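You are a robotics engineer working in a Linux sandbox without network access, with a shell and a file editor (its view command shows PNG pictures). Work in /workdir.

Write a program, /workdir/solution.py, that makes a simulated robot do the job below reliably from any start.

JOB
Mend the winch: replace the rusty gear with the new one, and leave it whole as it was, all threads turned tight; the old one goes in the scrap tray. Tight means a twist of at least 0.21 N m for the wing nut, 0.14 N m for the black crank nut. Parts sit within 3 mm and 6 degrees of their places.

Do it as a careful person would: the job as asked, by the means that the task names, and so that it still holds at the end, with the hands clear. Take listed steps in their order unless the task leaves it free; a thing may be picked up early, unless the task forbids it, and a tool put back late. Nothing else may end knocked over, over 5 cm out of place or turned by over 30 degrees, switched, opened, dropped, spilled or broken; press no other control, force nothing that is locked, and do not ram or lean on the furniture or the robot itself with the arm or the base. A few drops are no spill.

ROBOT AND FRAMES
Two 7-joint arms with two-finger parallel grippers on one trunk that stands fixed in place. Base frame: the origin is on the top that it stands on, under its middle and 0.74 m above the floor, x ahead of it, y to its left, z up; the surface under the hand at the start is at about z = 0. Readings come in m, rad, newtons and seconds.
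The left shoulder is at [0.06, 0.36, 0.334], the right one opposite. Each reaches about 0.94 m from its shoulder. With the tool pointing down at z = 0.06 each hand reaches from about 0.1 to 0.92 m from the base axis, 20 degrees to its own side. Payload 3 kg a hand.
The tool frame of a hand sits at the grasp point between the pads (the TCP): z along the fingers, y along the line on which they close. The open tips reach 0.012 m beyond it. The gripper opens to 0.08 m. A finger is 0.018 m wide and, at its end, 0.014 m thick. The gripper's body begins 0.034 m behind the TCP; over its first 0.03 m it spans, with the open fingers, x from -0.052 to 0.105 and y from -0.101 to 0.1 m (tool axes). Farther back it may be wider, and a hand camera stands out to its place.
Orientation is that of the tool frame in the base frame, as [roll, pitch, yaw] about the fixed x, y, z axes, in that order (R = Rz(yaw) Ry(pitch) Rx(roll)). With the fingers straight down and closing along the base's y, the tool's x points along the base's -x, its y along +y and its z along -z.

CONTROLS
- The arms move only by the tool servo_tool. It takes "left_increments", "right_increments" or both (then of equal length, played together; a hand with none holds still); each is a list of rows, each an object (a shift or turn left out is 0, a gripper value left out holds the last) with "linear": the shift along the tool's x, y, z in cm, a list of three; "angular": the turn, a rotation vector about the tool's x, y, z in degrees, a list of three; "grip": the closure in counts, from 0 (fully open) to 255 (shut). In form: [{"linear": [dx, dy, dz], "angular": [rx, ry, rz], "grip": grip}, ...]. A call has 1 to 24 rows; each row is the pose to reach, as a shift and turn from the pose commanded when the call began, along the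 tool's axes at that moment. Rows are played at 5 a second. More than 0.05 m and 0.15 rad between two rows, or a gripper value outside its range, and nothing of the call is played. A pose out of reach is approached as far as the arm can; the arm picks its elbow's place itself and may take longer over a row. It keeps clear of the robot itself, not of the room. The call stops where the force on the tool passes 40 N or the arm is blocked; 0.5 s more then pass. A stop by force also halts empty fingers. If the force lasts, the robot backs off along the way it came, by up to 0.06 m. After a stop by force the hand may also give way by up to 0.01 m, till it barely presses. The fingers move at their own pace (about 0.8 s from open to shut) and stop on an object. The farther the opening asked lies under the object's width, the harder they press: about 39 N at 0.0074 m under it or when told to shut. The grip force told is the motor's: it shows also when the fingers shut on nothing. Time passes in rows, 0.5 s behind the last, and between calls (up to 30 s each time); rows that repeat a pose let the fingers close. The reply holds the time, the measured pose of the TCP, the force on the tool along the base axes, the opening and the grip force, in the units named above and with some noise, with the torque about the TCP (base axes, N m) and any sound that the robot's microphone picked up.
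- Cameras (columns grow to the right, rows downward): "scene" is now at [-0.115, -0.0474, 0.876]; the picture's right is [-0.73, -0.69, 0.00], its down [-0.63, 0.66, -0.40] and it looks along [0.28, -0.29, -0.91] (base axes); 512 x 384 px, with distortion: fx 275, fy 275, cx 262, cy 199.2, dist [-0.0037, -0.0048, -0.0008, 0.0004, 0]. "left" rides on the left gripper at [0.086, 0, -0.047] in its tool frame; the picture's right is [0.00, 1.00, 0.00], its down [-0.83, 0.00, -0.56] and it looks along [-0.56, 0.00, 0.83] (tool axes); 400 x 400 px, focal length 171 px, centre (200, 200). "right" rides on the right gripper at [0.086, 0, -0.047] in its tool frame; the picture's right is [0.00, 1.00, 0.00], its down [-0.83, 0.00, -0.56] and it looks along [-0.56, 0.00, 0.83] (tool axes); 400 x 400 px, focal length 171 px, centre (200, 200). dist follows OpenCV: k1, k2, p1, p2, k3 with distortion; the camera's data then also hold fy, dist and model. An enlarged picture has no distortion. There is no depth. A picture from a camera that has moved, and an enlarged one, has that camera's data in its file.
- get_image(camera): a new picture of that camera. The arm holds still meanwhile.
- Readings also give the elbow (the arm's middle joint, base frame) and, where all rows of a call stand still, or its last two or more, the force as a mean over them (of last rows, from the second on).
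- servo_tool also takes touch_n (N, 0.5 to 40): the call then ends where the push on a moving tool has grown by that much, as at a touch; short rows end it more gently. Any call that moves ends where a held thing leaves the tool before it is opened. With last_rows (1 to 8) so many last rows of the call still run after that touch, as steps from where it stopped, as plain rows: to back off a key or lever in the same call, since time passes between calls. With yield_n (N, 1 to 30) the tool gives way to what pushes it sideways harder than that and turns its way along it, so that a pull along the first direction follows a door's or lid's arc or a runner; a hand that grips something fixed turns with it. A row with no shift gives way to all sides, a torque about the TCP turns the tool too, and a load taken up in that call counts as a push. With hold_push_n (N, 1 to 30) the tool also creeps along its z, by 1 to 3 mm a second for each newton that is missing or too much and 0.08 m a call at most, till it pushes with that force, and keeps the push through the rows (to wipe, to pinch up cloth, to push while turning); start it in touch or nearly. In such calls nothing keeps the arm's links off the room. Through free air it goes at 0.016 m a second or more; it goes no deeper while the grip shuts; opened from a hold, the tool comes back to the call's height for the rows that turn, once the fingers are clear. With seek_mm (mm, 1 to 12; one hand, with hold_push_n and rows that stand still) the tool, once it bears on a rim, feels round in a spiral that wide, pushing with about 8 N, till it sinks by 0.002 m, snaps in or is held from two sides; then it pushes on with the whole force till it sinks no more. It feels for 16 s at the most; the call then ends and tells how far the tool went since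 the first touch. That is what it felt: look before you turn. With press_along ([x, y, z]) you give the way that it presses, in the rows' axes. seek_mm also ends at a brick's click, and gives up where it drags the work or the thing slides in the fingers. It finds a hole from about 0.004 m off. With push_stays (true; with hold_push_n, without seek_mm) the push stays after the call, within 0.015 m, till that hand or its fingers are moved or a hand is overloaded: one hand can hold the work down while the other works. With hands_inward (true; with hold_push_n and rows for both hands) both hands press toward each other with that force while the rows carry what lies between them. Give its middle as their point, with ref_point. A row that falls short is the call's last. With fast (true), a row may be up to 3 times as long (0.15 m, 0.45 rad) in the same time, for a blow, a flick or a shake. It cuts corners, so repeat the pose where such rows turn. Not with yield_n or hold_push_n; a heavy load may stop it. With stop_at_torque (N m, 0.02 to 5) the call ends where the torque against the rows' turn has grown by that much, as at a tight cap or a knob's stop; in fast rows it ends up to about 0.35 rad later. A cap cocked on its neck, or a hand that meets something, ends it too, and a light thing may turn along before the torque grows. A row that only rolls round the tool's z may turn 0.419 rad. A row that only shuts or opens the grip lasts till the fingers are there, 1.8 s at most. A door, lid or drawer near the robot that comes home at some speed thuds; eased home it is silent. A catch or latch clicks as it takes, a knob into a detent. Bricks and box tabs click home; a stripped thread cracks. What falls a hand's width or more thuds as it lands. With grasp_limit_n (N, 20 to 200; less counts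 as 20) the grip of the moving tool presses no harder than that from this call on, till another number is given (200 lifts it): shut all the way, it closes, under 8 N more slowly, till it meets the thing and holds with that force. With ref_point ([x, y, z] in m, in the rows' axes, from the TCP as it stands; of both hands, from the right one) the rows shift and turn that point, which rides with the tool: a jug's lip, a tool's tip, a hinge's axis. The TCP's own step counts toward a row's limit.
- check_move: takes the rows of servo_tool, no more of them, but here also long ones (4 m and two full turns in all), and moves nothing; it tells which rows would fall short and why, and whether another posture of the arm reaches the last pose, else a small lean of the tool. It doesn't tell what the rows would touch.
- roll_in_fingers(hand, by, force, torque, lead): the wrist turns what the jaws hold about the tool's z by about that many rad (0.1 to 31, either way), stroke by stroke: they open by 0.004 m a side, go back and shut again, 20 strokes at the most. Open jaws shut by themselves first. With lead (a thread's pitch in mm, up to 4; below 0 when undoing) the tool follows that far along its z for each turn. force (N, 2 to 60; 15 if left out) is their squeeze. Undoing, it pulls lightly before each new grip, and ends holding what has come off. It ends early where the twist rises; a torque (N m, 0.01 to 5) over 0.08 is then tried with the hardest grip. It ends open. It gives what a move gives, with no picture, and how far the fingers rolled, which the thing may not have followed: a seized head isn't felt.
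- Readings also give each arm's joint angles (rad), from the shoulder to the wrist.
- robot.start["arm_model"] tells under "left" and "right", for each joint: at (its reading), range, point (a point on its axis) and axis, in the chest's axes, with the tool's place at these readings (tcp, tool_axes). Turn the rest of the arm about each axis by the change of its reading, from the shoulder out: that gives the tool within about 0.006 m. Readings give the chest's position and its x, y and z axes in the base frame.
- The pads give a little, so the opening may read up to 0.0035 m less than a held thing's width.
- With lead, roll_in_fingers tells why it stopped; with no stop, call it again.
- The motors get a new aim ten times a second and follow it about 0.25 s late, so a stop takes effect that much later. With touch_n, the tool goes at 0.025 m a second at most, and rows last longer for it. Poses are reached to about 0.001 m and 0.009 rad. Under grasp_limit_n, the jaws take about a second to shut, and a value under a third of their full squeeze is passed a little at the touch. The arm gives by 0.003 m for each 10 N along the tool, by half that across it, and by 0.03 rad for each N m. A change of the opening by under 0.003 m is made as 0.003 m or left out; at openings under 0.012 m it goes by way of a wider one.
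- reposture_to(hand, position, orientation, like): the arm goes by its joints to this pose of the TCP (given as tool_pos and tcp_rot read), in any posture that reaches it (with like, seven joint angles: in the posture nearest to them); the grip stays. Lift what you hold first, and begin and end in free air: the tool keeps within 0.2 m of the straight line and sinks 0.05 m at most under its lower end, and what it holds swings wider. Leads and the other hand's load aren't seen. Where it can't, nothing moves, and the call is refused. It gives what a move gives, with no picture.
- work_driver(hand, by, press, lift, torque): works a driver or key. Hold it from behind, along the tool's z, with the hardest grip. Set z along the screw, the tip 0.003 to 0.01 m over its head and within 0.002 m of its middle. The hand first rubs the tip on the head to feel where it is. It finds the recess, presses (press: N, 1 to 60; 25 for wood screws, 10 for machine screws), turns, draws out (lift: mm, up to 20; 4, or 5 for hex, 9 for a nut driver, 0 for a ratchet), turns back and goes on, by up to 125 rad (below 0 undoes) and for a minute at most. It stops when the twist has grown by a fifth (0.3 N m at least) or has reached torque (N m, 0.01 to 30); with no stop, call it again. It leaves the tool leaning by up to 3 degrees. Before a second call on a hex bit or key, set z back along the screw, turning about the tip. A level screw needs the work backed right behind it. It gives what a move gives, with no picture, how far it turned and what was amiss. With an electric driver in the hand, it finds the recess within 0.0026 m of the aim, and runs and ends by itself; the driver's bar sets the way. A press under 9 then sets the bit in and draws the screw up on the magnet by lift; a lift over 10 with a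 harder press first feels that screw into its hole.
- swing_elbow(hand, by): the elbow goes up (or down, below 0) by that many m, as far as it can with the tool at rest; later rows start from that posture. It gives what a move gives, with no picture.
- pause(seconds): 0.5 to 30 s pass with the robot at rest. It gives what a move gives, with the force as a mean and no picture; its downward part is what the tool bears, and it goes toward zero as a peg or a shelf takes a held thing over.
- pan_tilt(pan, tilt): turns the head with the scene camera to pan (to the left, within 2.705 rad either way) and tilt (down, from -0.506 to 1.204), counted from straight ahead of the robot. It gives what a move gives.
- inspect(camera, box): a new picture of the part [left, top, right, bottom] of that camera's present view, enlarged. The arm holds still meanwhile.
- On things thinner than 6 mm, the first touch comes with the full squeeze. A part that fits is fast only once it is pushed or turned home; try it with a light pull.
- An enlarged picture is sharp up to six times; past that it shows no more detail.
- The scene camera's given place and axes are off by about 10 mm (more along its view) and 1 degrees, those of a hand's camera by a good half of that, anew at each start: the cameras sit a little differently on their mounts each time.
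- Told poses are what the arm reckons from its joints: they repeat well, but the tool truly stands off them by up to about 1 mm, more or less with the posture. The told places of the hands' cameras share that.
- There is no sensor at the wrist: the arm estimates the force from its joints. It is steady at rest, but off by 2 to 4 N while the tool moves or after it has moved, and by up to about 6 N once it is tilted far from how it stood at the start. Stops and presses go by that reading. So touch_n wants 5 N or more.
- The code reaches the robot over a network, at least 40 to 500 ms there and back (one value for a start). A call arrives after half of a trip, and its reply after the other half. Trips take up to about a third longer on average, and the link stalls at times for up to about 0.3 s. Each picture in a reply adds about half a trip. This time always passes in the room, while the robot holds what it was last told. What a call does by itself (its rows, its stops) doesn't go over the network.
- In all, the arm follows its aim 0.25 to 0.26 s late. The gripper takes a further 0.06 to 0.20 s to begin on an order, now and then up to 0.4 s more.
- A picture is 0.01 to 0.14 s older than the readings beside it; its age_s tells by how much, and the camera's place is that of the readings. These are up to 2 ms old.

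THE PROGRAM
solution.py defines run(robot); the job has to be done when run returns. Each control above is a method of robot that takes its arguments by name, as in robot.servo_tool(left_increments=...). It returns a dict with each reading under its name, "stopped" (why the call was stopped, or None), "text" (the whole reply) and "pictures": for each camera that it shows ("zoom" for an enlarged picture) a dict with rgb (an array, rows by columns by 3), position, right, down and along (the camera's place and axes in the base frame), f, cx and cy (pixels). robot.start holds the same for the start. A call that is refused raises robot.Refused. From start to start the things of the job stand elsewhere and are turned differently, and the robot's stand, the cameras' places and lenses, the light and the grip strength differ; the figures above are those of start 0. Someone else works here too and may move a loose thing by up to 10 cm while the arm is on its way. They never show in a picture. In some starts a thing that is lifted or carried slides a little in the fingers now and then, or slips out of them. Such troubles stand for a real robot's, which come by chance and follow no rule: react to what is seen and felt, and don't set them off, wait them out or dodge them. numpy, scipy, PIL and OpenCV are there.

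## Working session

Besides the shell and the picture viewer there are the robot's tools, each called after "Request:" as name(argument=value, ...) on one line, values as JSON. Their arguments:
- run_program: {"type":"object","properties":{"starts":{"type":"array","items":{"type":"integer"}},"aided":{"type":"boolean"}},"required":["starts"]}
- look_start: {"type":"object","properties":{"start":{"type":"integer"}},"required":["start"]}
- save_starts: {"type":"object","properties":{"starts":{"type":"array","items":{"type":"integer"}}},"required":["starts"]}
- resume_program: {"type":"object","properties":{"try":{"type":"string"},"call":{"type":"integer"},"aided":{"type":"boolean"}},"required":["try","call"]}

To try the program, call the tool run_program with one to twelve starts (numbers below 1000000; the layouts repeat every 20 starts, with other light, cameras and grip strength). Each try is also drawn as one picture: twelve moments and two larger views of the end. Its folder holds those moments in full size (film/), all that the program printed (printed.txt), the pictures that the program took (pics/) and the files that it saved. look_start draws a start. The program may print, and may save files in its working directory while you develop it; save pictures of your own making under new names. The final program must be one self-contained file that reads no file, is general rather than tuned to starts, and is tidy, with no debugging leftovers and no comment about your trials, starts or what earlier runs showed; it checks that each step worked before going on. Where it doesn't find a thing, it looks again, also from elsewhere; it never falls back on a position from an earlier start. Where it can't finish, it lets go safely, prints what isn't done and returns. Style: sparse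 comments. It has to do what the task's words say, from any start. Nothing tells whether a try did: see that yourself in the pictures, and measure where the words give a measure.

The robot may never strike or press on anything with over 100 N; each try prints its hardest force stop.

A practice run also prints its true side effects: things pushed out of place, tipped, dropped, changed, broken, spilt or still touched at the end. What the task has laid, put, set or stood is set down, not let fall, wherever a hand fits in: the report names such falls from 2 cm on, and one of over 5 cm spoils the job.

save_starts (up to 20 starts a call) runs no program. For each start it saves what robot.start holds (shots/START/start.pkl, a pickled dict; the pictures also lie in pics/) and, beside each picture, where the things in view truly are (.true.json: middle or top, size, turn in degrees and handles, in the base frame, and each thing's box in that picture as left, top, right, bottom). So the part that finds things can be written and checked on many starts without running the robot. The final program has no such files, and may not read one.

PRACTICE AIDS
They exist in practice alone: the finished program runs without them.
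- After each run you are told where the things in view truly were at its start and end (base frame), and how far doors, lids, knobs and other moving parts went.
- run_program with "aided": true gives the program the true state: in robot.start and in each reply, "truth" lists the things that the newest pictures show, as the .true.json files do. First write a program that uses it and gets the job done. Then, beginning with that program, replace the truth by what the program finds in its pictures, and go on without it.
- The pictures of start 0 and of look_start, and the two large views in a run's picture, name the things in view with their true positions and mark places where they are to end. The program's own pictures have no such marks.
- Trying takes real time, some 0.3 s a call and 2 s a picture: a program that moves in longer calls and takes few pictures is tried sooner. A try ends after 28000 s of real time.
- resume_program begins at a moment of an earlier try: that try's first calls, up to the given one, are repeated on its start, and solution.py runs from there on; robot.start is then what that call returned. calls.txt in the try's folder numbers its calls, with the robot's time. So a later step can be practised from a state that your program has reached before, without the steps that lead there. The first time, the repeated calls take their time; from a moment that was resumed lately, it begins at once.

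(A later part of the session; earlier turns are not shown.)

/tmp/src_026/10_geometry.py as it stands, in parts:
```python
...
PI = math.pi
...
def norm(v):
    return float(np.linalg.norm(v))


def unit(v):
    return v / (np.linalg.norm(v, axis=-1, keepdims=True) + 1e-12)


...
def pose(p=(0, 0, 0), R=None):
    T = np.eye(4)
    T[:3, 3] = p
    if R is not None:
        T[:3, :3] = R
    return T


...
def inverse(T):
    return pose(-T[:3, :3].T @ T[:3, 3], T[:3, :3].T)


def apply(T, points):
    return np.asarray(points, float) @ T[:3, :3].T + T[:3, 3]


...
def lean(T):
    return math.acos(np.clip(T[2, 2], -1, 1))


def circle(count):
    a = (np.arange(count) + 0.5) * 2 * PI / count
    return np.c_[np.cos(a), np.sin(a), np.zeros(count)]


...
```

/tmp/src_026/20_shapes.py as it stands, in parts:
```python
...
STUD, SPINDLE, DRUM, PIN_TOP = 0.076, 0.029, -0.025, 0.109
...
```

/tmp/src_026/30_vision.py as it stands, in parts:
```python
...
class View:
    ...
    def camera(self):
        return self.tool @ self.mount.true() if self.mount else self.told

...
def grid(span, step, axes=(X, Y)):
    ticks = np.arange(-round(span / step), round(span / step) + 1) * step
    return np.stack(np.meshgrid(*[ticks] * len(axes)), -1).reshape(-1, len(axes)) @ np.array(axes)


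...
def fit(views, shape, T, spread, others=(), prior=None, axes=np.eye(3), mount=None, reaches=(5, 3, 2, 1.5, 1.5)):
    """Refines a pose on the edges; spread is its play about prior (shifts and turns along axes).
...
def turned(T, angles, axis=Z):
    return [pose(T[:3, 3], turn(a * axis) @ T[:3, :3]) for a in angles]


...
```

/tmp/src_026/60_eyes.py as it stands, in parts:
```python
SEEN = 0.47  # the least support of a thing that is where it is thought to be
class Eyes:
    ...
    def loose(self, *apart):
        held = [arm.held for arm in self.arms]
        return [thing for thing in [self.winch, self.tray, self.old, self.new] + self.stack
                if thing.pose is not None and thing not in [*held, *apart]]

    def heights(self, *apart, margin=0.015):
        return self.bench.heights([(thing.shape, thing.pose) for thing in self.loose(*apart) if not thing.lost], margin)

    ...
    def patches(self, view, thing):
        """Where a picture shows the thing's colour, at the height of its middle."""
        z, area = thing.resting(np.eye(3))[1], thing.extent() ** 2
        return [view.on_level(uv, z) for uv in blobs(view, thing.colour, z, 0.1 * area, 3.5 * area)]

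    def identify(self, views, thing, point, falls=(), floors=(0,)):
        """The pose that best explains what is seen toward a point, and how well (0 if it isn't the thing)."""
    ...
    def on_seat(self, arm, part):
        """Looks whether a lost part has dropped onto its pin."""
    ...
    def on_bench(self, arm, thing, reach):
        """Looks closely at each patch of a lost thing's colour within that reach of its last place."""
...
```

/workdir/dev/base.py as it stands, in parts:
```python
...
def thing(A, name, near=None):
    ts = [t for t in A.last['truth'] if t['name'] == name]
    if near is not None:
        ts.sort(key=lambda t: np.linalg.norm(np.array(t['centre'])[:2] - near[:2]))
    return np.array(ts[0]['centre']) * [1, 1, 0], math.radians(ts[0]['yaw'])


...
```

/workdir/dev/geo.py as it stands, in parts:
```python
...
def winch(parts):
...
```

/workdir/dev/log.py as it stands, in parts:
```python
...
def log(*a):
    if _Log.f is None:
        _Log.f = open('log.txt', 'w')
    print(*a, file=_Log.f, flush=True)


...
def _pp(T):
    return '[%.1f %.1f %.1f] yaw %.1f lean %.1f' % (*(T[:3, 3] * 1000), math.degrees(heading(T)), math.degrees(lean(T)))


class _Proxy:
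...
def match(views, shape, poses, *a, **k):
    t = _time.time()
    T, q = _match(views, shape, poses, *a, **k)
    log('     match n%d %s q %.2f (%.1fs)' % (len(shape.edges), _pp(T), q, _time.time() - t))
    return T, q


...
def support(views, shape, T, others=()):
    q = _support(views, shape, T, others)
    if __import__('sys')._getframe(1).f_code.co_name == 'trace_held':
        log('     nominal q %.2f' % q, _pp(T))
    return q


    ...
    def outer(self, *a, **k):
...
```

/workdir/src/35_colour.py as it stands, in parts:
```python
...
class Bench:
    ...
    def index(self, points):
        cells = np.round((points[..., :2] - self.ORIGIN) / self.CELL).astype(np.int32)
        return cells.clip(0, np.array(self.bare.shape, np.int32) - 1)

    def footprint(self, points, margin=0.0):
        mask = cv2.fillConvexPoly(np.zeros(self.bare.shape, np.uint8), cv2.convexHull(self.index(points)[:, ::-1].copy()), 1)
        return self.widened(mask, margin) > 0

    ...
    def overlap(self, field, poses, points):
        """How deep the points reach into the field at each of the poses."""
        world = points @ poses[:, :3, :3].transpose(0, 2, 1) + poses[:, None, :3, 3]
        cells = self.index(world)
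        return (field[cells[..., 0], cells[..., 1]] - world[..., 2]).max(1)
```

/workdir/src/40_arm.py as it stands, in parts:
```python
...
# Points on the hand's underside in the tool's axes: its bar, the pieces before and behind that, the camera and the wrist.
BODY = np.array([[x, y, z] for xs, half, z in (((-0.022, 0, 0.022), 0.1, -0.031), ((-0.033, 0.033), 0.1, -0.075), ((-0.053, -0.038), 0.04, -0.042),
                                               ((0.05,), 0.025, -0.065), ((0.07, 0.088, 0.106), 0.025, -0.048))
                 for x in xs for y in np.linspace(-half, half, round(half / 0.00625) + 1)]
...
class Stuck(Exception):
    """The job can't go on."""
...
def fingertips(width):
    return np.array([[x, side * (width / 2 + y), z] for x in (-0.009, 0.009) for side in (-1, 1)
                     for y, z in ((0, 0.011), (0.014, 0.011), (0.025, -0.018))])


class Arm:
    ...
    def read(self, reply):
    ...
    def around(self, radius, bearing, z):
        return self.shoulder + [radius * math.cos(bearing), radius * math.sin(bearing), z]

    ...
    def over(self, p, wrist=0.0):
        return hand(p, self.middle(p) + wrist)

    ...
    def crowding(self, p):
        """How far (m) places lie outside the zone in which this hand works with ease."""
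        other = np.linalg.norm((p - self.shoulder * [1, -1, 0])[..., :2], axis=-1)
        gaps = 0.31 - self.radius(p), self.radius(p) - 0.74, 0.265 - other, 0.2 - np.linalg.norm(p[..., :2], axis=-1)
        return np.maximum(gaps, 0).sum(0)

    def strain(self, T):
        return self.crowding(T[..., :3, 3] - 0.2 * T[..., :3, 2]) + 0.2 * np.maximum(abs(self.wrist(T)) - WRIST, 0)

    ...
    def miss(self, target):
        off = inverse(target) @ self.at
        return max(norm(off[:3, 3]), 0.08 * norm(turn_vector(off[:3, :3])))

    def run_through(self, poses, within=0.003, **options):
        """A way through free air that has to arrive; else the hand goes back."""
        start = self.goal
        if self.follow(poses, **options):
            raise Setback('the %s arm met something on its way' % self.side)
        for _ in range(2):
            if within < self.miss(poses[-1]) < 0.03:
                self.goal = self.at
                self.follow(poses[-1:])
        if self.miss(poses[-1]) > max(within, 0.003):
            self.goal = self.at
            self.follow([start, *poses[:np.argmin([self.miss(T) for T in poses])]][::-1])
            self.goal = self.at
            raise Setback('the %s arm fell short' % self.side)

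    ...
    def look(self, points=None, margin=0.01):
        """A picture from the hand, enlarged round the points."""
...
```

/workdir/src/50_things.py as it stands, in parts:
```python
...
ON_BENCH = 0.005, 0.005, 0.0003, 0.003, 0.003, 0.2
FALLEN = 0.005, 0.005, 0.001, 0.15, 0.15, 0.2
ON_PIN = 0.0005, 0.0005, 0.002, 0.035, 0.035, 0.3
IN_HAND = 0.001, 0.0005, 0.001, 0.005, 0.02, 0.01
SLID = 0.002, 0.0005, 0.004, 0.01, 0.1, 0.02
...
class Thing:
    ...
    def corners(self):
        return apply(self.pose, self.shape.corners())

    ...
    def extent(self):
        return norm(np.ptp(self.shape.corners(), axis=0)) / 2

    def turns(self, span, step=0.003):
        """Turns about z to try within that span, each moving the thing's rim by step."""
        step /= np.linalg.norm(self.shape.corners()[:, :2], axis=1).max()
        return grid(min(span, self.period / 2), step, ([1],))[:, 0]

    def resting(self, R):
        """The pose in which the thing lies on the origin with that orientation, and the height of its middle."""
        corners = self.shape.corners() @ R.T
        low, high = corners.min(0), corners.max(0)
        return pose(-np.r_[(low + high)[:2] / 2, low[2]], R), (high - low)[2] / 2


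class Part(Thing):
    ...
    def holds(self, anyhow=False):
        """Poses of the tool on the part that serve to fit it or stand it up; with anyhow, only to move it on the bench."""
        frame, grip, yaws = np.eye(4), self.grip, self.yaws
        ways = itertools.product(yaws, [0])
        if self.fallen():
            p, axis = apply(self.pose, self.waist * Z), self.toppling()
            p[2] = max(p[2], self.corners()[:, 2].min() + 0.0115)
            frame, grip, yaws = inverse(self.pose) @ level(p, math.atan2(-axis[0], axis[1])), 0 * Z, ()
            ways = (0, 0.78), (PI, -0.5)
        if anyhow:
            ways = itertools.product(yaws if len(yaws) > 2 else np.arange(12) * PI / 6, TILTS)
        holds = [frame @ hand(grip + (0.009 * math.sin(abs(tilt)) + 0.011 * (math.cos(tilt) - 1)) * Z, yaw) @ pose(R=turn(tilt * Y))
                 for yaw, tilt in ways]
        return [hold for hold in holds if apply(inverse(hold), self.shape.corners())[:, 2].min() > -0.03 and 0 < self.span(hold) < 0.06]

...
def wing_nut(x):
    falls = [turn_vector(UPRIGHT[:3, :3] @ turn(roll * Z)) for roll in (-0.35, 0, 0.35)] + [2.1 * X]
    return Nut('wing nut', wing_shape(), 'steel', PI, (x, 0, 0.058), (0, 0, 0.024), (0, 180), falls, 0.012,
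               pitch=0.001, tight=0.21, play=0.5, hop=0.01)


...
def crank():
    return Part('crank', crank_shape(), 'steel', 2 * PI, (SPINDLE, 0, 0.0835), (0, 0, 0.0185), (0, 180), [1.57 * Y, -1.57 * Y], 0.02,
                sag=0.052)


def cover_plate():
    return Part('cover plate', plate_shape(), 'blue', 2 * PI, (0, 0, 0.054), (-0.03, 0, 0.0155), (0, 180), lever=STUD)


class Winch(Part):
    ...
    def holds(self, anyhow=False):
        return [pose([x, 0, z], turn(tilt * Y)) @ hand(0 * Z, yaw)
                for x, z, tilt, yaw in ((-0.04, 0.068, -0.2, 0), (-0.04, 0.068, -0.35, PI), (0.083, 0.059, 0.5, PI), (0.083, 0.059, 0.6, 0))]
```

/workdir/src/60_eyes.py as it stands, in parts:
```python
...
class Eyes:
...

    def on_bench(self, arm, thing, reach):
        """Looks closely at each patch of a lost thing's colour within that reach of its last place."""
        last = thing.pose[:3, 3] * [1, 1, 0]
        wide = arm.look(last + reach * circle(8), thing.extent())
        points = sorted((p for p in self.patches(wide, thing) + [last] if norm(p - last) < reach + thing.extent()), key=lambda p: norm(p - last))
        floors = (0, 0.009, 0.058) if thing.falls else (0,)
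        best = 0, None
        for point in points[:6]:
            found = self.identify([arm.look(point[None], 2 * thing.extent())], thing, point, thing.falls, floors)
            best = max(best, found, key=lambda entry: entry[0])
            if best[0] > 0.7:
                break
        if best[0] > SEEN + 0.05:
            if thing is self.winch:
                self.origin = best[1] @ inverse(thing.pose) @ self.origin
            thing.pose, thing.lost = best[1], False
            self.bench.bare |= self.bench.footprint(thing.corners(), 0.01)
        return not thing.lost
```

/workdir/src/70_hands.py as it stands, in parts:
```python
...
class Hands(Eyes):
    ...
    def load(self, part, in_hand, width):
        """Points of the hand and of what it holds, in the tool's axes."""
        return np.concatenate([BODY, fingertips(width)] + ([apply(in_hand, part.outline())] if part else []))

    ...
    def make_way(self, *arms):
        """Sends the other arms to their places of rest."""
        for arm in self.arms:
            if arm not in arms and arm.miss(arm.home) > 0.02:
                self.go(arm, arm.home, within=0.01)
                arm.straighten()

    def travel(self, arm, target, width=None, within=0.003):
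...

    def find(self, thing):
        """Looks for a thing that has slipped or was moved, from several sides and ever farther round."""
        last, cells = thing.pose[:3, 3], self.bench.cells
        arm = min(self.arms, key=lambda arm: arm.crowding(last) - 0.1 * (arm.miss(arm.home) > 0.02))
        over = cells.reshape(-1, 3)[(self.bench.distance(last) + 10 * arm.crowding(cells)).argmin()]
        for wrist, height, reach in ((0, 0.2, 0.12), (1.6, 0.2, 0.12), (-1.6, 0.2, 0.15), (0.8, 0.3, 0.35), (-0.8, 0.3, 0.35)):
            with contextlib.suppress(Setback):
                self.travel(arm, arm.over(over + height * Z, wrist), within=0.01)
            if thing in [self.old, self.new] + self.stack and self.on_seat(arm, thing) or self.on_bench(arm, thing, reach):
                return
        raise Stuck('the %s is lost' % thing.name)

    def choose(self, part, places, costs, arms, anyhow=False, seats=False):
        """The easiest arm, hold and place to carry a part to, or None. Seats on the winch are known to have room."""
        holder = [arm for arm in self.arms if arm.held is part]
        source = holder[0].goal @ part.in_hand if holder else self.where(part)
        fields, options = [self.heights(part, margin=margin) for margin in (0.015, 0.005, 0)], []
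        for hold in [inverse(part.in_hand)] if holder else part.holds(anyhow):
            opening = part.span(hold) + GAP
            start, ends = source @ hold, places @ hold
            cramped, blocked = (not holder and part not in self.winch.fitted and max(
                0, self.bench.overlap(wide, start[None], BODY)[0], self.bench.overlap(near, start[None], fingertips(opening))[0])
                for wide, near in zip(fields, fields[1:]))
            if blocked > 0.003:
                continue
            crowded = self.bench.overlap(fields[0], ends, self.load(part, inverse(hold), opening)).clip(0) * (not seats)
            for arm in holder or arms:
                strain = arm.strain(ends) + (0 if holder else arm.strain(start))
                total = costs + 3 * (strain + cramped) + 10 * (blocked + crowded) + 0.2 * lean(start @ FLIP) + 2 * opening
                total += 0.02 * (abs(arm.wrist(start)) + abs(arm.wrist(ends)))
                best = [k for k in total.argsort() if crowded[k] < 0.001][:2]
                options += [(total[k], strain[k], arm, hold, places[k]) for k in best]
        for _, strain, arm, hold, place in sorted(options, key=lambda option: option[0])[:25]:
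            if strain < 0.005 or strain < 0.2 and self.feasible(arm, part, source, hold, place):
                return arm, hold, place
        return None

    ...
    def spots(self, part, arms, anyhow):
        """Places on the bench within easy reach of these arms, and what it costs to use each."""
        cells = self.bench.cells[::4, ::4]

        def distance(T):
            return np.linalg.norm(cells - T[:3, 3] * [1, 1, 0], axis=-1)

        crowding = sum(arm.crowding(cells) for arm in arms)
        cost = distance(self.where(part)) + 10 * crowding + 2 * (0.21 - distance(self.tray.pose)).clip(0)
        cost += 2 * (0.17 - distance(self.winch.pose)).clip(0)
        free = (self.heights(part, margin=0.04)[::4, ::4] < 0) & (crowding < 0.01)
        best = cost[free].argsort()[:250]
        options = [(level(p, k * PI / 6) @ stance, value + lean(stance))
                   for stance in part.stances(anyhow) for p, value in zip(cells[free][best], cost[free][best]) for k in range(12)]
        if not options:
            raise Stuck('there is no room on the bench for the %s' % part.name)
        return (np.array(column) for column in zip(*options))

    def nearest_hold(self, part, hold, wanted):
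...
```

```bash
cd /workdir; cat dev/log.py dev/st.py dev/resume.py dev/x_drop.py dev/show.sh dev/build.sh; ls; ls runs 2>/dev/null | tail -20
```

```text
# ---- development tail: logging and checkpoints ----
import pickle as _pickle, os as _os, traceback as _tb, time as _time
np.set_printoptions(precision=2, suppress=True, linewidth=220)
RESUME = None


class _Log:
    f = None
    calls = 0
    truth = {}
    pic = 0


def log(*a):
    if _Log.f is None:
        _Log.f = open('log.txt', 'w')
    print(*a, file=_Log.f, flush=True)


_print = print


def print(*a, **k):
    if 'file' not in k:
        log('!!', *a)
    _print(*a, **k)


def _pp(T):
    return '[%.1f %.1f %.1f] yaw %.1f lean %.1f' % (*(T[:3, 3] * 1000), math.degrees(heading(T)), math.degrees(lean(T)))


class _Proxy:
    def __init__(self, robot):
        self._r, self.start, self.Refused = robot, robot.start, robot.Refused

    def __getattr__(self, name):
        def call(**kw):
            r = getattr(self._r, name)(**kw)
            _Log.calls += 1
            side = 'left' if 'left_increments' in kw or kw.get('hand') == 'left' or kw.get('camera') == 'left' else 'right' if name != 'pause' else _Log.side
            _Log.side = side
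            opts = {k: (len(v) if k.endswith('increments') else round(v, 3) if isinstance(v, float) else v) for k, v in kw.items()}
            if name == 'pause' and not _Log.every:
                _Log.reply = r
                return r
            s = '  #%d %s %s' % (_Log.calls, name, ' '.join('%s=%s' % (k[:5], v) for k, v in opts.items()))
            if name == 'check_move':
                s += ' ' + r['text'][:160]
            elif side + '_tool_pos' in r and name not in ('inspect', 'get_image'):
                T = pose(r[side + '_tool_pos'], Rotation.from_euler('xyz', r[side + '_tcp_rot']).as_matrix())
                q = r[side + '_joint angles']
                s += ' t%.0f %s f%s tq %.2f w %.1f q3 %.2f q7 %.2f' % (r['clock'], _pp(T @ FLIP), np.array(r[side + '_ft_force']).round(0), r[side + '_wrist_torque'][2], r[side + '_width'] * 1000, q[2], q[6])
                if r['stopped']:
                    s += ' STOP ' + r['stopped'].replace('the force on the tool changed by as much as was asked', 'touch').replace("the commanded pose now lies on the row's line, as far along as the tool got", 'line').replace('stopped in ', '')[:150]
                s += ''.join(' | ' + l for l in r['text'].split('\n') if not l.startswith(('left', 'right', 'chest', 'head', 'clock', 'stopped', 'truth', 'stops so far')) and l.strip())[:200]
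            log(s)
            job = _Log.job
            for arm in job.arms if job and name == 'servo_tool' else ():
                if arm.held and arm.side == side:
                    want = T @ arm.held.in_hand
                    c = arm.held.shape.corners()
                    mid = apply(want, (c.min(0) + c.max(0)) / 2)
                    ts = [t for t in r.get('truth', []) if 'centre' in t and arm.held.name.split()[0] in t['name'] and arm.held.name.split()[-1] == t['name'].split()[-1]]
                    if ts:
                        t = min(ts, key=lambda t: norm(np.array(t['centre']) - mid))
                        d = T[:3, :3].T @ (np.array(t['centre']) - mid) * 1000
                        if norm(d) > 2.5 or abs(t['tilt'] - math.degrees(lean(want))) > 2:
                            log('        SLID?', t['name'], d.round(1), 'tilt', t['tilt'], 'vs %.1f' % math.degrees(lean(want)))
            seen = {}
            for t in r.get('truth', []):
                if 'centre' in t and any(k in t['name'] for k in ('winch', 'gear', 'nut', 'tray')):
                    seen.setdefault(t['name'], []).append(t)
            for n, ts in seen.items():
                now = ' & '.join('%s y%s t%s z%s' % (t['centre'], t['yaw'], t['tilt'], t['foot_top_z'][0]) for t in ts)
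                if now != _Log.truth.get(n) and (name != 'servo_tool' or r['stopped'] or _Log.every):
                    _Log.truth[n] = now
                    log('        T', n, now)
            return r
        return call


_Log.every, _Log.side, _Log.job = False, 'right', None
_match = match


def match(views, shape, poses, *a, **k):
    t = _time.time()
    T, q = _match(views, shape, poses, *a, **k)
    log('     match n%d %s q %.2f (%.1fs)' % (len(shape.edges), _pp(T), q, _time.time() - t))
    return T, q


_support = support


def support(views, shape, T, others=()):
    q = _support(views, shape, T, others)
    if __import__('sys')._getframe(1).f_code.co_name == 'trace_held':
        log('     nominal q %.2f' % q, _pp(T))
    return q


_reconcile = reconcile


def reconcile(views, shape, poses):
    T = _reconcile(views, shape, poses)
    log('     reconciled', _pp(T), ['%.2f/%.2f' % (_support([v], shape, T), _support([v], v.fingers, v.tool)) for v in views])
    return T


def _trace(cls, name):
    inner = getattr(cls, name)

    def outer(self, *a, **k):
        log('   >', name, *[x.name if isinstance(x, Thing) else x.side if isinstance(x, Arm) else '%.4f' % x if isinstance(x, float) else '' for x in a])
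        before = name == 'trace_held' and a[0].held.in_hand
        r = inner(self, *a, **k)
        if name == 'trace_held':
            h = inverse(a[0].held.in_hand) @ FLIP
            d = a[0].held.in_hand @ inverse(before)
            log('     hold', _pp(h), 'slid %s' % r, 'change', d[:3, 3] * 1000, np.degrees(turn_vector(d[:3, :3])), 'world', _pp(a[0].at @ a[0].held.in_hand))
        if name == 'twist':
            log('     twist %.2f at %.0f' % (r, math.degrees(a[0].undone)))
        if name == 'calibrate':
            log('     mount', self.arm.mount.error * 1000, _pp(self.winch.pose))
        if name == 'choose':
            log('     plan', r and (r[0].side, _pp(r[1] @ FLIP), _pp(r[2])))
        return r
    setattr(cls, name, outer)


for _n in 'choose grasp lift set_down trace_held trace_fitted align slide_winch park find recover wiggle calibrate twist start_thread on_seat on_bench start_over give_up'.split():
    if hasattr(Job, _n):
        _trace(Job, _n)
_do = Job.do


def _state(job):
    import copy
    robot = job.robot
    job.robot = job.arms[0].robot = job.arms[1].robot = None
    mod = __import__('sys').modules
    try:
        return _dump(job)
    finally:
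        job.robot = job.arms[0].robot = job.arms[1].robot = robot


class _P(_pickle.Pickler):
    def persistent_id(self, o):
        if isinstance(o, type) and globals().get(o.__name__) is o and o.__name__ in ('Job', 'Arm', 'Mount', 'Bench', 'Shape', 'Thing', 'Part', 'Nut', 'Winch'):
            return o.__name__


class _U(_pickle.Unpickler):
    def persistent_load(self, n):
        return globals()[n]


def _dump(o):
    import io, zlib
    b = io.BytesIO()
    _P(b).dump(o)
    return zlib.compress(b.getvalue())


def _logged_do(self, step, *parts):
    _Log.step += 1
    _Log.job = self
    if _Log.step <= _Log.skip:
        return
    log('== step', _Log.step, step.__name__, *[p.name for p in parts], 'after call', _Log.calls)
    open('job%02d.bin' % _Log.step, 'wb').write(_state(self))
    return _do(self, step, *parts)


Job.do = _logged_do
_Log.step = _Log.skip = 0
_run, _init = run, Job.__init__


def _resumed_init(self, robot):
    import io, zlib
    self.__dict__.update(_U(io.BytesIO(zlib.decompress(RESUME[0]))).load().__dict__)
    self.robot = self.arms[0].robot = self.arms[1].robot = robot
    _Log.skip, _Log.calls = RESUME[1] - 1, RESUME[2]
    self.tray.shape = tray_shape()
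    for a, b in zip([self.old, self.new] + self.stack, [gear('rusty gear', 'rust'), gear('new gear', 'gold'), cover_plate(), wing_nut(-STUD), wing_nut(STUD), crank(), black_nut()]):
        a.__dict__.update({k: v for k, v in b.__dict__.items() if k not in ('pose', 'lost', 'seat', 'in_hand', 'undone')})
    _Log.job = self


def run(robot):
    if RESUME:
        Job.__init__ = _resumed_init
    try:
        _run(_Proxy(robot))
    except Exception:
        log(_tb.format_exc())
        print(_tb.format_exc()[-600:])
    print('steps', _Log.step)
import glob,json,sys,os,pickle,zlib,io
for _f in sorted(glob.glob('/workdir/src/*.py')):
    exec(compile(open(_f).read(),_f,'exec'),globals())
np.set_printoptions(precision=4,suppress=True,linewidth=200)
class _U(pickle.Unpickler):
    def persistent_load(self,n): return globals()[n]
def state(run,n):
    return _U(io.BytesIO(zlib.decompress(open('/workdir/runs/%s/job%02d.bin'%(run,n),'rb').read()))).load()
def loadpic(f):
    f=f.replace('.png','').replace('.json','')
    if not f.startswith('/'): f='/workdir/runs/'+f
    p=json.load(open(f+'.json')); p={k:(np.array(v) if isinstance(v,list) else v) for k,v in p.items()}
    p['rgb']=cv2.imread(f+'.png')[:,:,::-1].copy(); p['name']=f
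    return p
def sheet(ims,cols,out='/tmp/m.png'):
    h=max(i.shape[0] for i in ims); w=max(i.shape[1] for i in ims)
    M=np.zeros((h*((len(ims)+cols-1)//cols),w*cols,3),np.uint8)
    for k,i in enumerate(ims): M[(k//cols)*h:(k//cols)*h+i.shape[0],(k%cols)*w:(k%cols)*w+i.shape[1]]=i
    cv2.imwrite(out,M[:,:,::-1])
def draw(v,items,sc=2,col=(0,255,0)):
    im=cv2.resize(v.rgb,None,fx=sc,fy=sc,interpolation=cv2.INTER_CUBIC)
    im=(255*(im/255.)**0.7).astype(np.uint8)
    for k,(s,T) in enumerate(items):
        _,uv,n=v.visible(s,T,[o for j,o in enumerate(items) if j!=k])
        for u in uv: cv2.circle(im,(int((u[0]*sc-.5)*16),int((u[1]*sc-.5)*16)),16,col,-1,cv2.LINE_AA,4)
    return im
def pp(T): return '[%.1f %.1f %.1f] yaw %.1f lean %.1f' % (*(T[:3, 3] * 1000), math.degrees(heading(T)), math.degrees(lean(T)))
import re
def pictures(run):
    """call number -> (file, side, width, step)"""
    files=sorted((f for f in glob.glob('/workdir/runs/%s/pics/*.png'%run) if not os.path.basename(f).startswith('000')),key=lambda f:int(os.path.basename(f).split('_')[0]))
    out={}; at={}; w={'left':.08,'right':.08}; step=0; calls=[]
    for l in open('/workdir/runs/%s/log.txt'%run):
        if l.startswith('== step'): step=int(l.split()[2])
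        m=re.match(r'  #(\d+) (\w+) (\w+)=(\w+)',l)
        if not m: continue
        if m[2]=='servo_tool':
            x=re.search(r' w ([-\d.]+)',l)
            if x: w[m[3].strip('_')]=float(x[1])/1000
            x=re.search(r' t\d+ \[(.*?)\]',l)
            if x: at[m[3].strip('_')]=np.array(x[1].split(),float)/1000
        if m[2] in('inspect','get_image'): calls.append((int(m[1]),m[4],w.get(m[4]),step,at.get(m[4])))
    for f,c in zip(files[len(files)-len(calls):],calls): out[c[0]]=(f,)+c[1:]
    return out
def last_state(run):
    return state(run,int(sorted(glob.glob('/workdir/runs/%s/job*.bin'%run))[-1][-6:-4]))
def getview(run,call,job=None):
    f,side,w,step,at=pictures(run)[call]; job=job or last_state(run)
    return View(loadpic(f),[a for a in job.arms if a.side==side][0].mount,w,at)
Shape.roughness=0.00025
def rectify(v,T,a,b,px=0.0001,grid=0.005):
    xs=np.arange(a[0],a[1],px); ys=np.arange(b[0],b[1],px)
    P=np.stack(np.broadcast_arrays(xs[None],ys[:,None],0*xs[None]),-1)
    im=sample(v.rgb,v.project(apply(T,P))); im=(255*(im/255.)**0.6).astype(np.uint8); o=im.copy()
    for k in range(-100,100):
        x=int((k*grid-a[0])/px); y=int((k*grid-b[0])/px)
        cv2.line(o,(x,0),(x,len(ys)),(0,255,0) if k else (255,0,0),1); cv2.line(o,(0,y),(len(xs),y),(0,255,0) if k else (255,0,0),1)
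    im=cv2.addWeighted(im,0.75,o,0.25,0)
    for k in range(-100,100,2):
        x=int((k*grid-a[0])/px); y=int((k*grid-b[0])/px)
        cv2.putText(im,'%g'%round(k*grid*1000),(x,12),0,0.4,(255,255,0)); cv2.putText(im,'%g'%round(k*grid*1000),(0,y),0,0.4,(255,255,0))
    return im
def fieldmap(f,marks=(),box=(-.05,.75,-.5,.5),sc=4):
    im=cv2.applyColorMap(((f+.005)/.15*255).clip(0,255).astype(np.uint8),cv2.COLORMAP_TURBO)[:,:,::-1]
    im=cv2.resize(im,None,fx=sc,fy=sc,interpolation=cv2.INTER_NEAREST)
    def px(p): return int(((p[1]+1)/.005+.5)*sc),int(((p[0]+.15)/.005+.5)*sc)
    for p in marks: cv2.circle(im,px(p),2,(255,255,255),-1)
    (a,b),(c,d)=px((box[0],box[2])),px((box[1],box[3]))
    return im[b:d,a:c][::-1,::-1].copy()
"""resume.py run step [extras...]: builds a solution that goes on from that step; prints the call to resume at."""
import sys, re, subprocess
run, step = sys.argv[1], int(sys.argv[2])
call = int(re.search(r'== step %d .*after call (\d+)' % step, open('/workdir/runs/%s/log.txt' % run).read())[1])
open('/tmp/resume_tail.py', 'w').write('\nRESUME = (%r, %d, %d)\n' % (open('/workdir/runs/%s/job%02d.bin' % (run, step), 'rb').read(), step, call))
subprocess.run(['/workdir/dev/build.sh', 'dev/log.py', '/tmp/resume_tail.py'] + sys.argv[3:])
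print('resume', run, 'call', call)

def truth_of(job, part):
    r = job.robot._r.get_image(camera='scene')
    ts = [t for t in r.get('truth', []) if 'centre' in t and t['name'].split()[-1] == part.name.split()[-1] and part.name.split()[0] in t['name']]
    _Log.calls += 1
    return ' & '.join('%s y%s t%s' % (t['centre'], t['yaw'], t['tilt']) for t in ts)


def drop(job, part, height, tilt, where):
    arm = job.arm
    plan = job.choose(part, *job.spots(part, [arm], False), [arm])
    job.take_up(part, plan)
    hold = inverse(part.in_hand)
    a = arm.over(np.array([*where, 0]) + (hold[2, 3] + height) * Z, np.clip(arm.wrist(arm.goal), -1, 1)) @ pose(R=turn(tilt * Y))
    job.travel(arm, moved(a, 0.03 * Y))
    part, arm.held = arm.held, None
    arm.play([moved(a, k * 0.015 * Y) for k in (2, 2, 1, 0, -1)], {1: arm.width + 0.008})
    part.pose, part.lost = arm.at @ part.in_hand, True


def mend(job, part):
    job.recover()
    for _ in range(5):
        log('   now', _pp(part.pose))
        places = np.array([job.winch.pose @ s for s in turned(part.seat, np.arange(0, 6, part.period or 1))])
        plan = not part.fallen() and job.choose(part, places, np.zeros(len(places)), [job.arm], seats=True)
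        if plan:
            return
        job.park(part, job.arms, [job.arm])
    raise Stuck('no good')


def run(robot):
    Job.__init__ = _resumed_init
    job = Job(_Proxy(robot))
    for k, (name, height, tilt, where) in enumerate(TESTS):
        part = eval('job.' + name)
        log('== step', k + 1, name)
        _Log.step = k + 1
        open('job%02d.bin' % _Log.step, 'wb').write(_state(job))
        if part.lost or part.fallen():
            continue
        try:
            drop(job, part, height, tilt, where)
            for attempt in range(5):
                try:
                    mend(job, part)
                    break
                except (Setback, job.robot.Refused) as e:
                    print('setback', e)
            print(k + 1, name, 'ok', _pp(part.pose))
        except (Stuck, Setback) as e:
            print(k + 1, name, 'FAILED', e)
            job.give_up()
        except Exception:
            print(_tb.format_exc()[-700:])
            return
#!/bin/bash
# show.sh run first-step [last-step]: condensed log
awk -v a="$2" -v b="${3:-$2}" '/^== step/{s=$3} s>=a&&s<=b' /workdir/runs/$1/log.txt | sed -e 's/servo_tool //; s/ lean / l/; s/ yaw / y/; s/  */ /g; s/ q3 [-0-9.]*//; s/ (right hand)//; s/ (left hand)//' | cut -c1-${W:-170}
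#!/bin/bash
# build.sh [extra files...]: src layers plus extras -> solution.py
cd /workdir; cat src/*.py "$@" > solution.py; python3 -m py_compile solution.py && wc -l solution.py
__pycache__
dev
pics
runs
shots
solution.py
src
start0
022_start12
022_start16
022_start5
023_start12
023_start16
024_start12
025_start10
025_start12
025_start16
025_start21
025_start23
025_start5
026_start102
026_start105
026_start107
026_start110
026_start112
026_start116
027_start105
028_start105
```

```bash
cd /workdir; python3 - <<'EOF'
import re
def sub(f,a,b,n=1):
    s=open(f).read(); assert s.count(a)>=1,(f,a); open(f,'w').write(s.replace(a,b) if n==0 else s.replace(a,b,n))
sub('src/40_arm.py',"(((-0.022, 0, 0.022), 0.1, -0.031), ((-0.033, 0.033), 0.1, -0.075), ((-0.053, -0.038), 0.04, -0.042),\n                                               ((0.05,), 0.025, -0.065), ((0.07, 0.088, 0.106), 0.025, -0.048))",
 "((np.linspace(-0.022, 0.022, 5), 0.1, -0.031), ((-0.033, 0.033), 0.1, -0.075),\n                                               ((-0.053, -0.038), 0.04, -0.042), ((0.05,), 0.025, -0.065), ((0.07, 0.088, 0.106), 0.025, -0.048))")
sub('src/40_arm.py',"((0, 0.011), (0.014, 0.011), (0.025, -0.018))","((0, 0.012), (0.014, 0.012), (0.025, -0.018))")
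sub('src/50_things.py',"self.corners()[:, 2].min() + 0.0115)","self.corners()[:, 2].min() + 0.013)")
sub('src/50_things.py',"0.011 * (math.cos(tilt) - 1)","0.012 * (math.cos(tilt) - 1)")
sub('src/50_things.py',"FALLEN = 0.005, 0.005, 0.001, 0.15, 0.15, 0.2\n","FALLEN = 0.005, 0.005, 0.001, 0.15, 0.15, 0.2\nPROPPED = 0.005, 0.005, 0.005, 0.3, 0.3, 0.3\n")
sub('src/50_things.py',"+ [2.1 * X]","+ [2.1 * X, PI * X]")
sub('src/50_things.py',"[1.57 * Y, -1.57 * Y], 0.02,\n                sag=0.052)","\n                np.outer([-1.57, -1.0, -0.5, 0.5, 1.0, 1.57], Y), 0.02, sag=0.052)")
sub('src/50_things.py',"(0, 180), \n","(0, 180),\n")
sub('src/50_things.py',"(0, 180), lever=STUD)","(0, 180),\n                [0.25 * Y, -0.25 * Y], lever=STUD)")
s=open('src/60_eyes.py').read()
i=s.index("    def on_bench(")
s=s[:i]+'''    def guesses(self, arm, thing, reach):
        """Close pictures of the patches of a lost thing's colour within that reach of its last place, each with the pose that fits it."""
        last = thing.pose[:3, 3] * [1, 1, 0]
        wide = arm.look(last + reach * circle(8), thing.extent())
        points = sorted((p for p in self.patches(wide, thing) + [last] if norm(p - last) < reach + thing.extent()), key=lambda p: norm(p - last))
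        found = []
        for point in points[:6]:
            view = arm.look(point[None], 2 * thing.extent())
            quality, T = self.identify([view], thing, point, thing.falls, (0, 0.009, 0.058) if len(thing.falls) else (0,))
            if quality:
                found.append((view, T))
            if quality > 0.75:
                break
        return found

    def second_look(self, arm, thing, view, guess):
        """How well a guess holds from another side, and the pose that both pictures show."""
        views, others, found = [view, arm.look(apply(guess, thing.shape.corners()), 0.025)], self.around(thing), []
        depths = grid(0.02, 0.001, [unit((guess - view.camera())[:3, 3])])
        for shifts, spread, handicap in ((grid(0.003, 0.001), FALLEN if lean(guess) > 0.05 else ON_BENCH, 0), (depths, PROPPED, 0.07)):
            T = match(views, thing.shape, turned(guess, thing.turns(0.2)), shifts, 0.001, spread, others)[0]
            each = [support([one], thing.shape, fit([one], thing.shape, T, np.full(6, 0.001), others, reaches=(3, 2)), others) for one in views]
            found.append(((min(each) + np.mean(each)) / 2 - handicap, T))
        return max(found, key=lambda entry: entry[0])

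    def found_at(self, thing, T):
        if thing is self.winch:
            self.origin = T @ inverse(thing.pose) @ self.origin
        thing.pose, thing.lost = T, False
        self.bench.bare |= self.bench.footprint(thing.corners(), 0.01)
'''
open('src/60_eyes.py','w').write(s)
sub('src/70_hands.py','''        for wrist, height, reach in ((0, 0.2, 0.12), (1.6, 0.2, 0.12), (-1.6, 0.2, 0.15), (0.8, 0.3, 0.35), (-0.8, 0.3, 0.35)):
            with contextlib.suppress(Setback):
                self.travel(arm, arm.over(over + height * Z, wrist), within=0.01)
            if thing in [self.old, self.new] + self.stack and self.on_seat(arm, thing) or self.on_bench(arm, thing, reach):
                return
        raise Stuck('the %s is lost' % thing.name)
''','''        guesses, checked = [], [(0, None)]
        for wrist, height, reach in ((0, 0.2, 0.12), (1.7, 0.2, 0.12), (-1.7, 0.2, 0.15), (0.8, 0.3, 0.35), (-0.8, 0.3, 0.35), (1.7, 0.2, 0.35)):
            with contextlib.suppress(Setback):
                self.travel(arm, arm.over(over + height * Z, wrist), within=0.01)
            if thing in [self.old, self.new] + self.stack and self.on_seat(arm, thing):
                return
            checked += [self.second_look(arm, thing, *guess) for guess in guesses]
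            quality, T = max(checked, key=lambda entry: entry[0])
            if quality > SEEN + 0.05 + 0.1 * (reach < 0.2):
                return self.found_at(thing, T)
            guesses = self.guesses(arm, thing, reach)
        raise Stuck('the %s is lost' % thing.name)
''')
sub('src/70_hands.py',"total += 0.02 * (abs(arm.wrist(start)) + abs(arm.wrist(ends)))","total += 0.02 * (abs(arm.wrist(start)) + abs(arm.wrist(ends))) + 0.05 * arm.resting()")
sub('src/70_hands.py',"if arm not in arms and arm.miss(arm.home) > 0.02:","if arm not in arms and not arm.resting():")
sub('src/70_hands.py',"arm.crowding(last) - 0.1 * (arm.miss(arm.home) > 0.02))","arm.crowding(last) + 0.1 * arm.resting())")
sub('src/40_arm.py',"    def run_through(","    def resting(self):\n        return self.miss(self.home) < 0.02\n\n    def run_through(")
sub('src/70_hands.py','''        cost += 2 * (0.17 - distance(self.winch.pose)).clip(0)
''','''        cost += 2 * (0.17 - distance(self.winch.pose)).clip(0) + sum((0.11 - distance(other.pose)).clip(0) for other in self.loose(part))
''')
sub('src/70_hands.py','''        return (np.array(column) for column in zip(*options))
''','''        places, costs = (np.array(column) for column in zip(*options))
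        if anyhow and part.holds():  # there it has to be open to a proper hold
            field, points = self.heights(part), self.load(None, None, 0.05)
            costs += np.min([3 * arm.strain(places @ hold) + 10 * self.bench.overlap(field, places @ hold, points).clip(0)
                             for hold in part.holds() for arm in arms], 0)
        return places, costs
''')
sub('dev/log.py',"on_seat on_bench","on_seat guesses second_look")
sub('dev/log.py',"        if name == 'choose':","        if name == 'second_look':\n            log('     second %.2f' % r[0], _pp(r[1]))\n        if name == 'choose':")
EOF
grep -n "falls" src/*.py | head -20; dev/build.sh dev/log.py; cat /tmp/tests.py; W=150 dev/show.sh 028_start105 6 | grep -v "match n" | tail -30
```

```text
src/50_things.py:19:        self.pose, self.lost, self.falls = None, False, ()
src/50_things.py:43:    """A thing that the fingers take at grip, with the hand at one of the yaws; falls are the turns that lay it over."""
src/50_things.py:45:    def __init__(self, name, shape, colour, period, seat, grip, yaws, falls=(), waist=0.0, lever=0.01, sag=0.0):
src/50_things.py:48:        self.falls, self.waist = falls, waist  # fallen over, it is held at its waist
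src/50_things.py:111:    falls = [turn_vector(UPRIGHT[:3, :3] @ turn(roll * Z)) for roll in (-0.35, 0, 0.35)] + [2.1 * X, PI * X]
src/50_things.py:112:    return Nut('wing nut', wing_shape(), 'steel', PI, (x, 0, 0.058), (0, 0, 0.024), (0, 180), falls, 0.012,
src/60_eyes.py:41:    def identify(self, views, thing, point, falls=(), floors=(0,)):
src/60_eyes.py:44:        for fall, floor in itertools.product([0 * Z, *falls], floors):
src/60_eyes.py:180:            quality, T = self.identify([view], thing, point, thing.falls, (0, 0.009, 0.058) if len(thing.falls) else (0,))
1908 solution.py
TESTS = [('wings[0]', .04, .5, (.36, -.03)), ('knob', .06, .5, (.37, -.04)), ('new', .03, .4, (.38, -.03)), ('crank', .05, .5, (.40, -.02)),
         ('wings[1]', .07, -.4, (.28, .03)), ('plate', .06, .3, (.47, -.13))]
 #837 swing_elbow hand=right by=0.2 t1317 [455.0 -173.2 200.0] y-21.2 l0.2 f[-1. 2. 0.] tq 0.10 w 65.6 q7 0.93 | hardest press of base, trunk or arm s
 > on_seat right cover plate
 > on_bench right cover plate 0.1500
 #839 inspect camer=right box=[20, 0, 379, 359]
 #841 inspect camer=right box=[70, 23, 329, 282]
 #843 inspect camer=right box=[81, 0, 364, 283]
 #845 inspect camer=right box=[137, 22, 400, 285]
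 #846 right=19 t1327 [455.2 -173.2 300.9] y116.2 l0.4 f[-1. 1. 1.] tq 0.03 w 65.6 q7 -1.27 | hardest press of base, trunk or arm so far: 96 N
 #847 swing_elbow hand=right by=0.2 t1329 [455.2 -172.8 300.0] y116.0 l0.4 f[-1. 1. 1.] tq 0.02 w 65.6 q7 -1.45 | hardest press of base, trunk or arm 
 > on_seat right cover plate
 > on_bench right cover plate 0.3500
 #849 inspect camer=right box=[0, 0, 400, 400]
 #851 inspect camer=right box=[102, 36, 298, 232]
 #853 inspect camer=right box=[109, 60, 296, 247]
 #855 inspect camer=right box=[67, 130, 221, 284]
 #857 inspect camer=right box=[123, 191, 248, 316]
 T wing nut [0.257, 0.11, 0.01] y114.0 t180 z0.0
 now [362.3 199.0 0.0] y-94.5 l0.0
 > choose cover plate 
 plan None
 > park cover plate 
 > choose cover plate 
 plan None
 > choose cover plate 
 plan None
!! 6 plate FAILED there is no way to put the cover plate aside
 > give_up
 #858 right=1 t1338 [455.2 -172.9 299.9] y116.0 l0.4 f[-1. 0. 1.] tq 0.01 w 79.7 q7 -1.45 | hardest press of base, trunk or arm so far: 96 N
 #859 right=2 t1339 [455.2 -172.9 329.8] y116.0 l0.4 f[-1. -0. 0.] tq 0.11 w 79.7 q7 -1.40 | hardest press of base, trunk or arm so far: 96 N
 #860 left_=1 t1340 [306.3 612.3 329.4] y0.6 l0.3 f[-1. -1. -1.] tq -0.06 w 79.6 q7 -0.63 | hardest press of base, trunk or arm so far: 96 N
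```

```bash
cd /workdir; grep -l "hardest press" runs/*/log.txt; n=$(grep -n "hardest press" runs/028_start105/log.txt | head -1 | cut -d: -f1); sed -n "$((n-14)),$((n+6))p" runs/028_start105/log.txt | cut -c1-330; grep -o "hardest press of.*" runs/028_start105/log.txt | uniq -c; cat runs/028_start105/printed.txt | tail -20
```

```text
runs/028_start105/log.txt
     match n440 [348.0 169.2 58.0] yaw 177.9 lean 0.0 q 0.28 (0.4s)
     match n440 [325.4 194.5 24.2] yaw -4.7 lean 89.8 q 0.45 (0.4s)
     match n440 [328.1 146.3 73.2] yaw 6.0 lean 89.0 q 0.28 (0.4s)
     match n440 [303.0 251.8 24.2] yaw -165.2 lean 89.4 q 0.58 (0.4s)
     match n440 [328.4 216.8 73.2] yaw 177.7 lean 88.4 q 0.24 (0.4s)
   now [328.1 136.3 9.0] yaw 97.2 lean 0.0
   > choose wing nut   
     plan None
   > park wing nut  
   > choose wing nut    
     plan None
   > choose wing nut    
     plan ('left', '[0.0 0.0 26.3] yaw 150.0 lean 18.9', '[270.0 40.0 0.0] yaw 120.0 lean 0.0')
   > grasp left wing nut 
  #796 servo_tool right=18 t1263 [405.9 -315.0 202.5] yaw 32.9 lean 0.4 f[-1. -1.  1.] tq 0.11 w 16.3 q3 2.14 q7 0.08 STOP row 14 (right hand): the arm was blocked (forearm on something outside); the commanded pose is now the measured one | the right forearm leant on something, up to 99 N | hardest press of base, trunk or arm so
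!! setback the right arm met something on its way
   > recover
   now [328.1 136.3 9.0] yaw 97.2 lean 0.0
   > choose wing nut   
     plan None
   > park wing nut  
     31 hardest press of base, trunk or arm so far: 96 N
setback the fingers came down on something beside the wing nut
setback the fingers came down on something beside the wing nut
setback the wing nut met something before it stood
1 wings[0] FAILED no good
setback the black nut is not where it was
setback the fingers came down on something beside the black nut
setback the fingers came down on something beside the black nut
setback the fingers came down on something beside the black nut
setback the fingers came down on something beside the black nut
2 knob ok [315.9 -30.3 14.6] yaw -82.8 lean 94.0
3 new FAILED the new gear is not where it was
setback the crank is not where it was
4 crank FAILED the crank is lost
setback the right arm met something on its way
setback the right arm met something on its way
setback the right arm met something on its way
setback the right arm met something on its way
setback the right arm met something on its way
5 wings[1] ok [328.1 136.3 9.0] yaw 97.2 lean 0.0
6 plate FAILED there is no way to put the cover plate aside
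```

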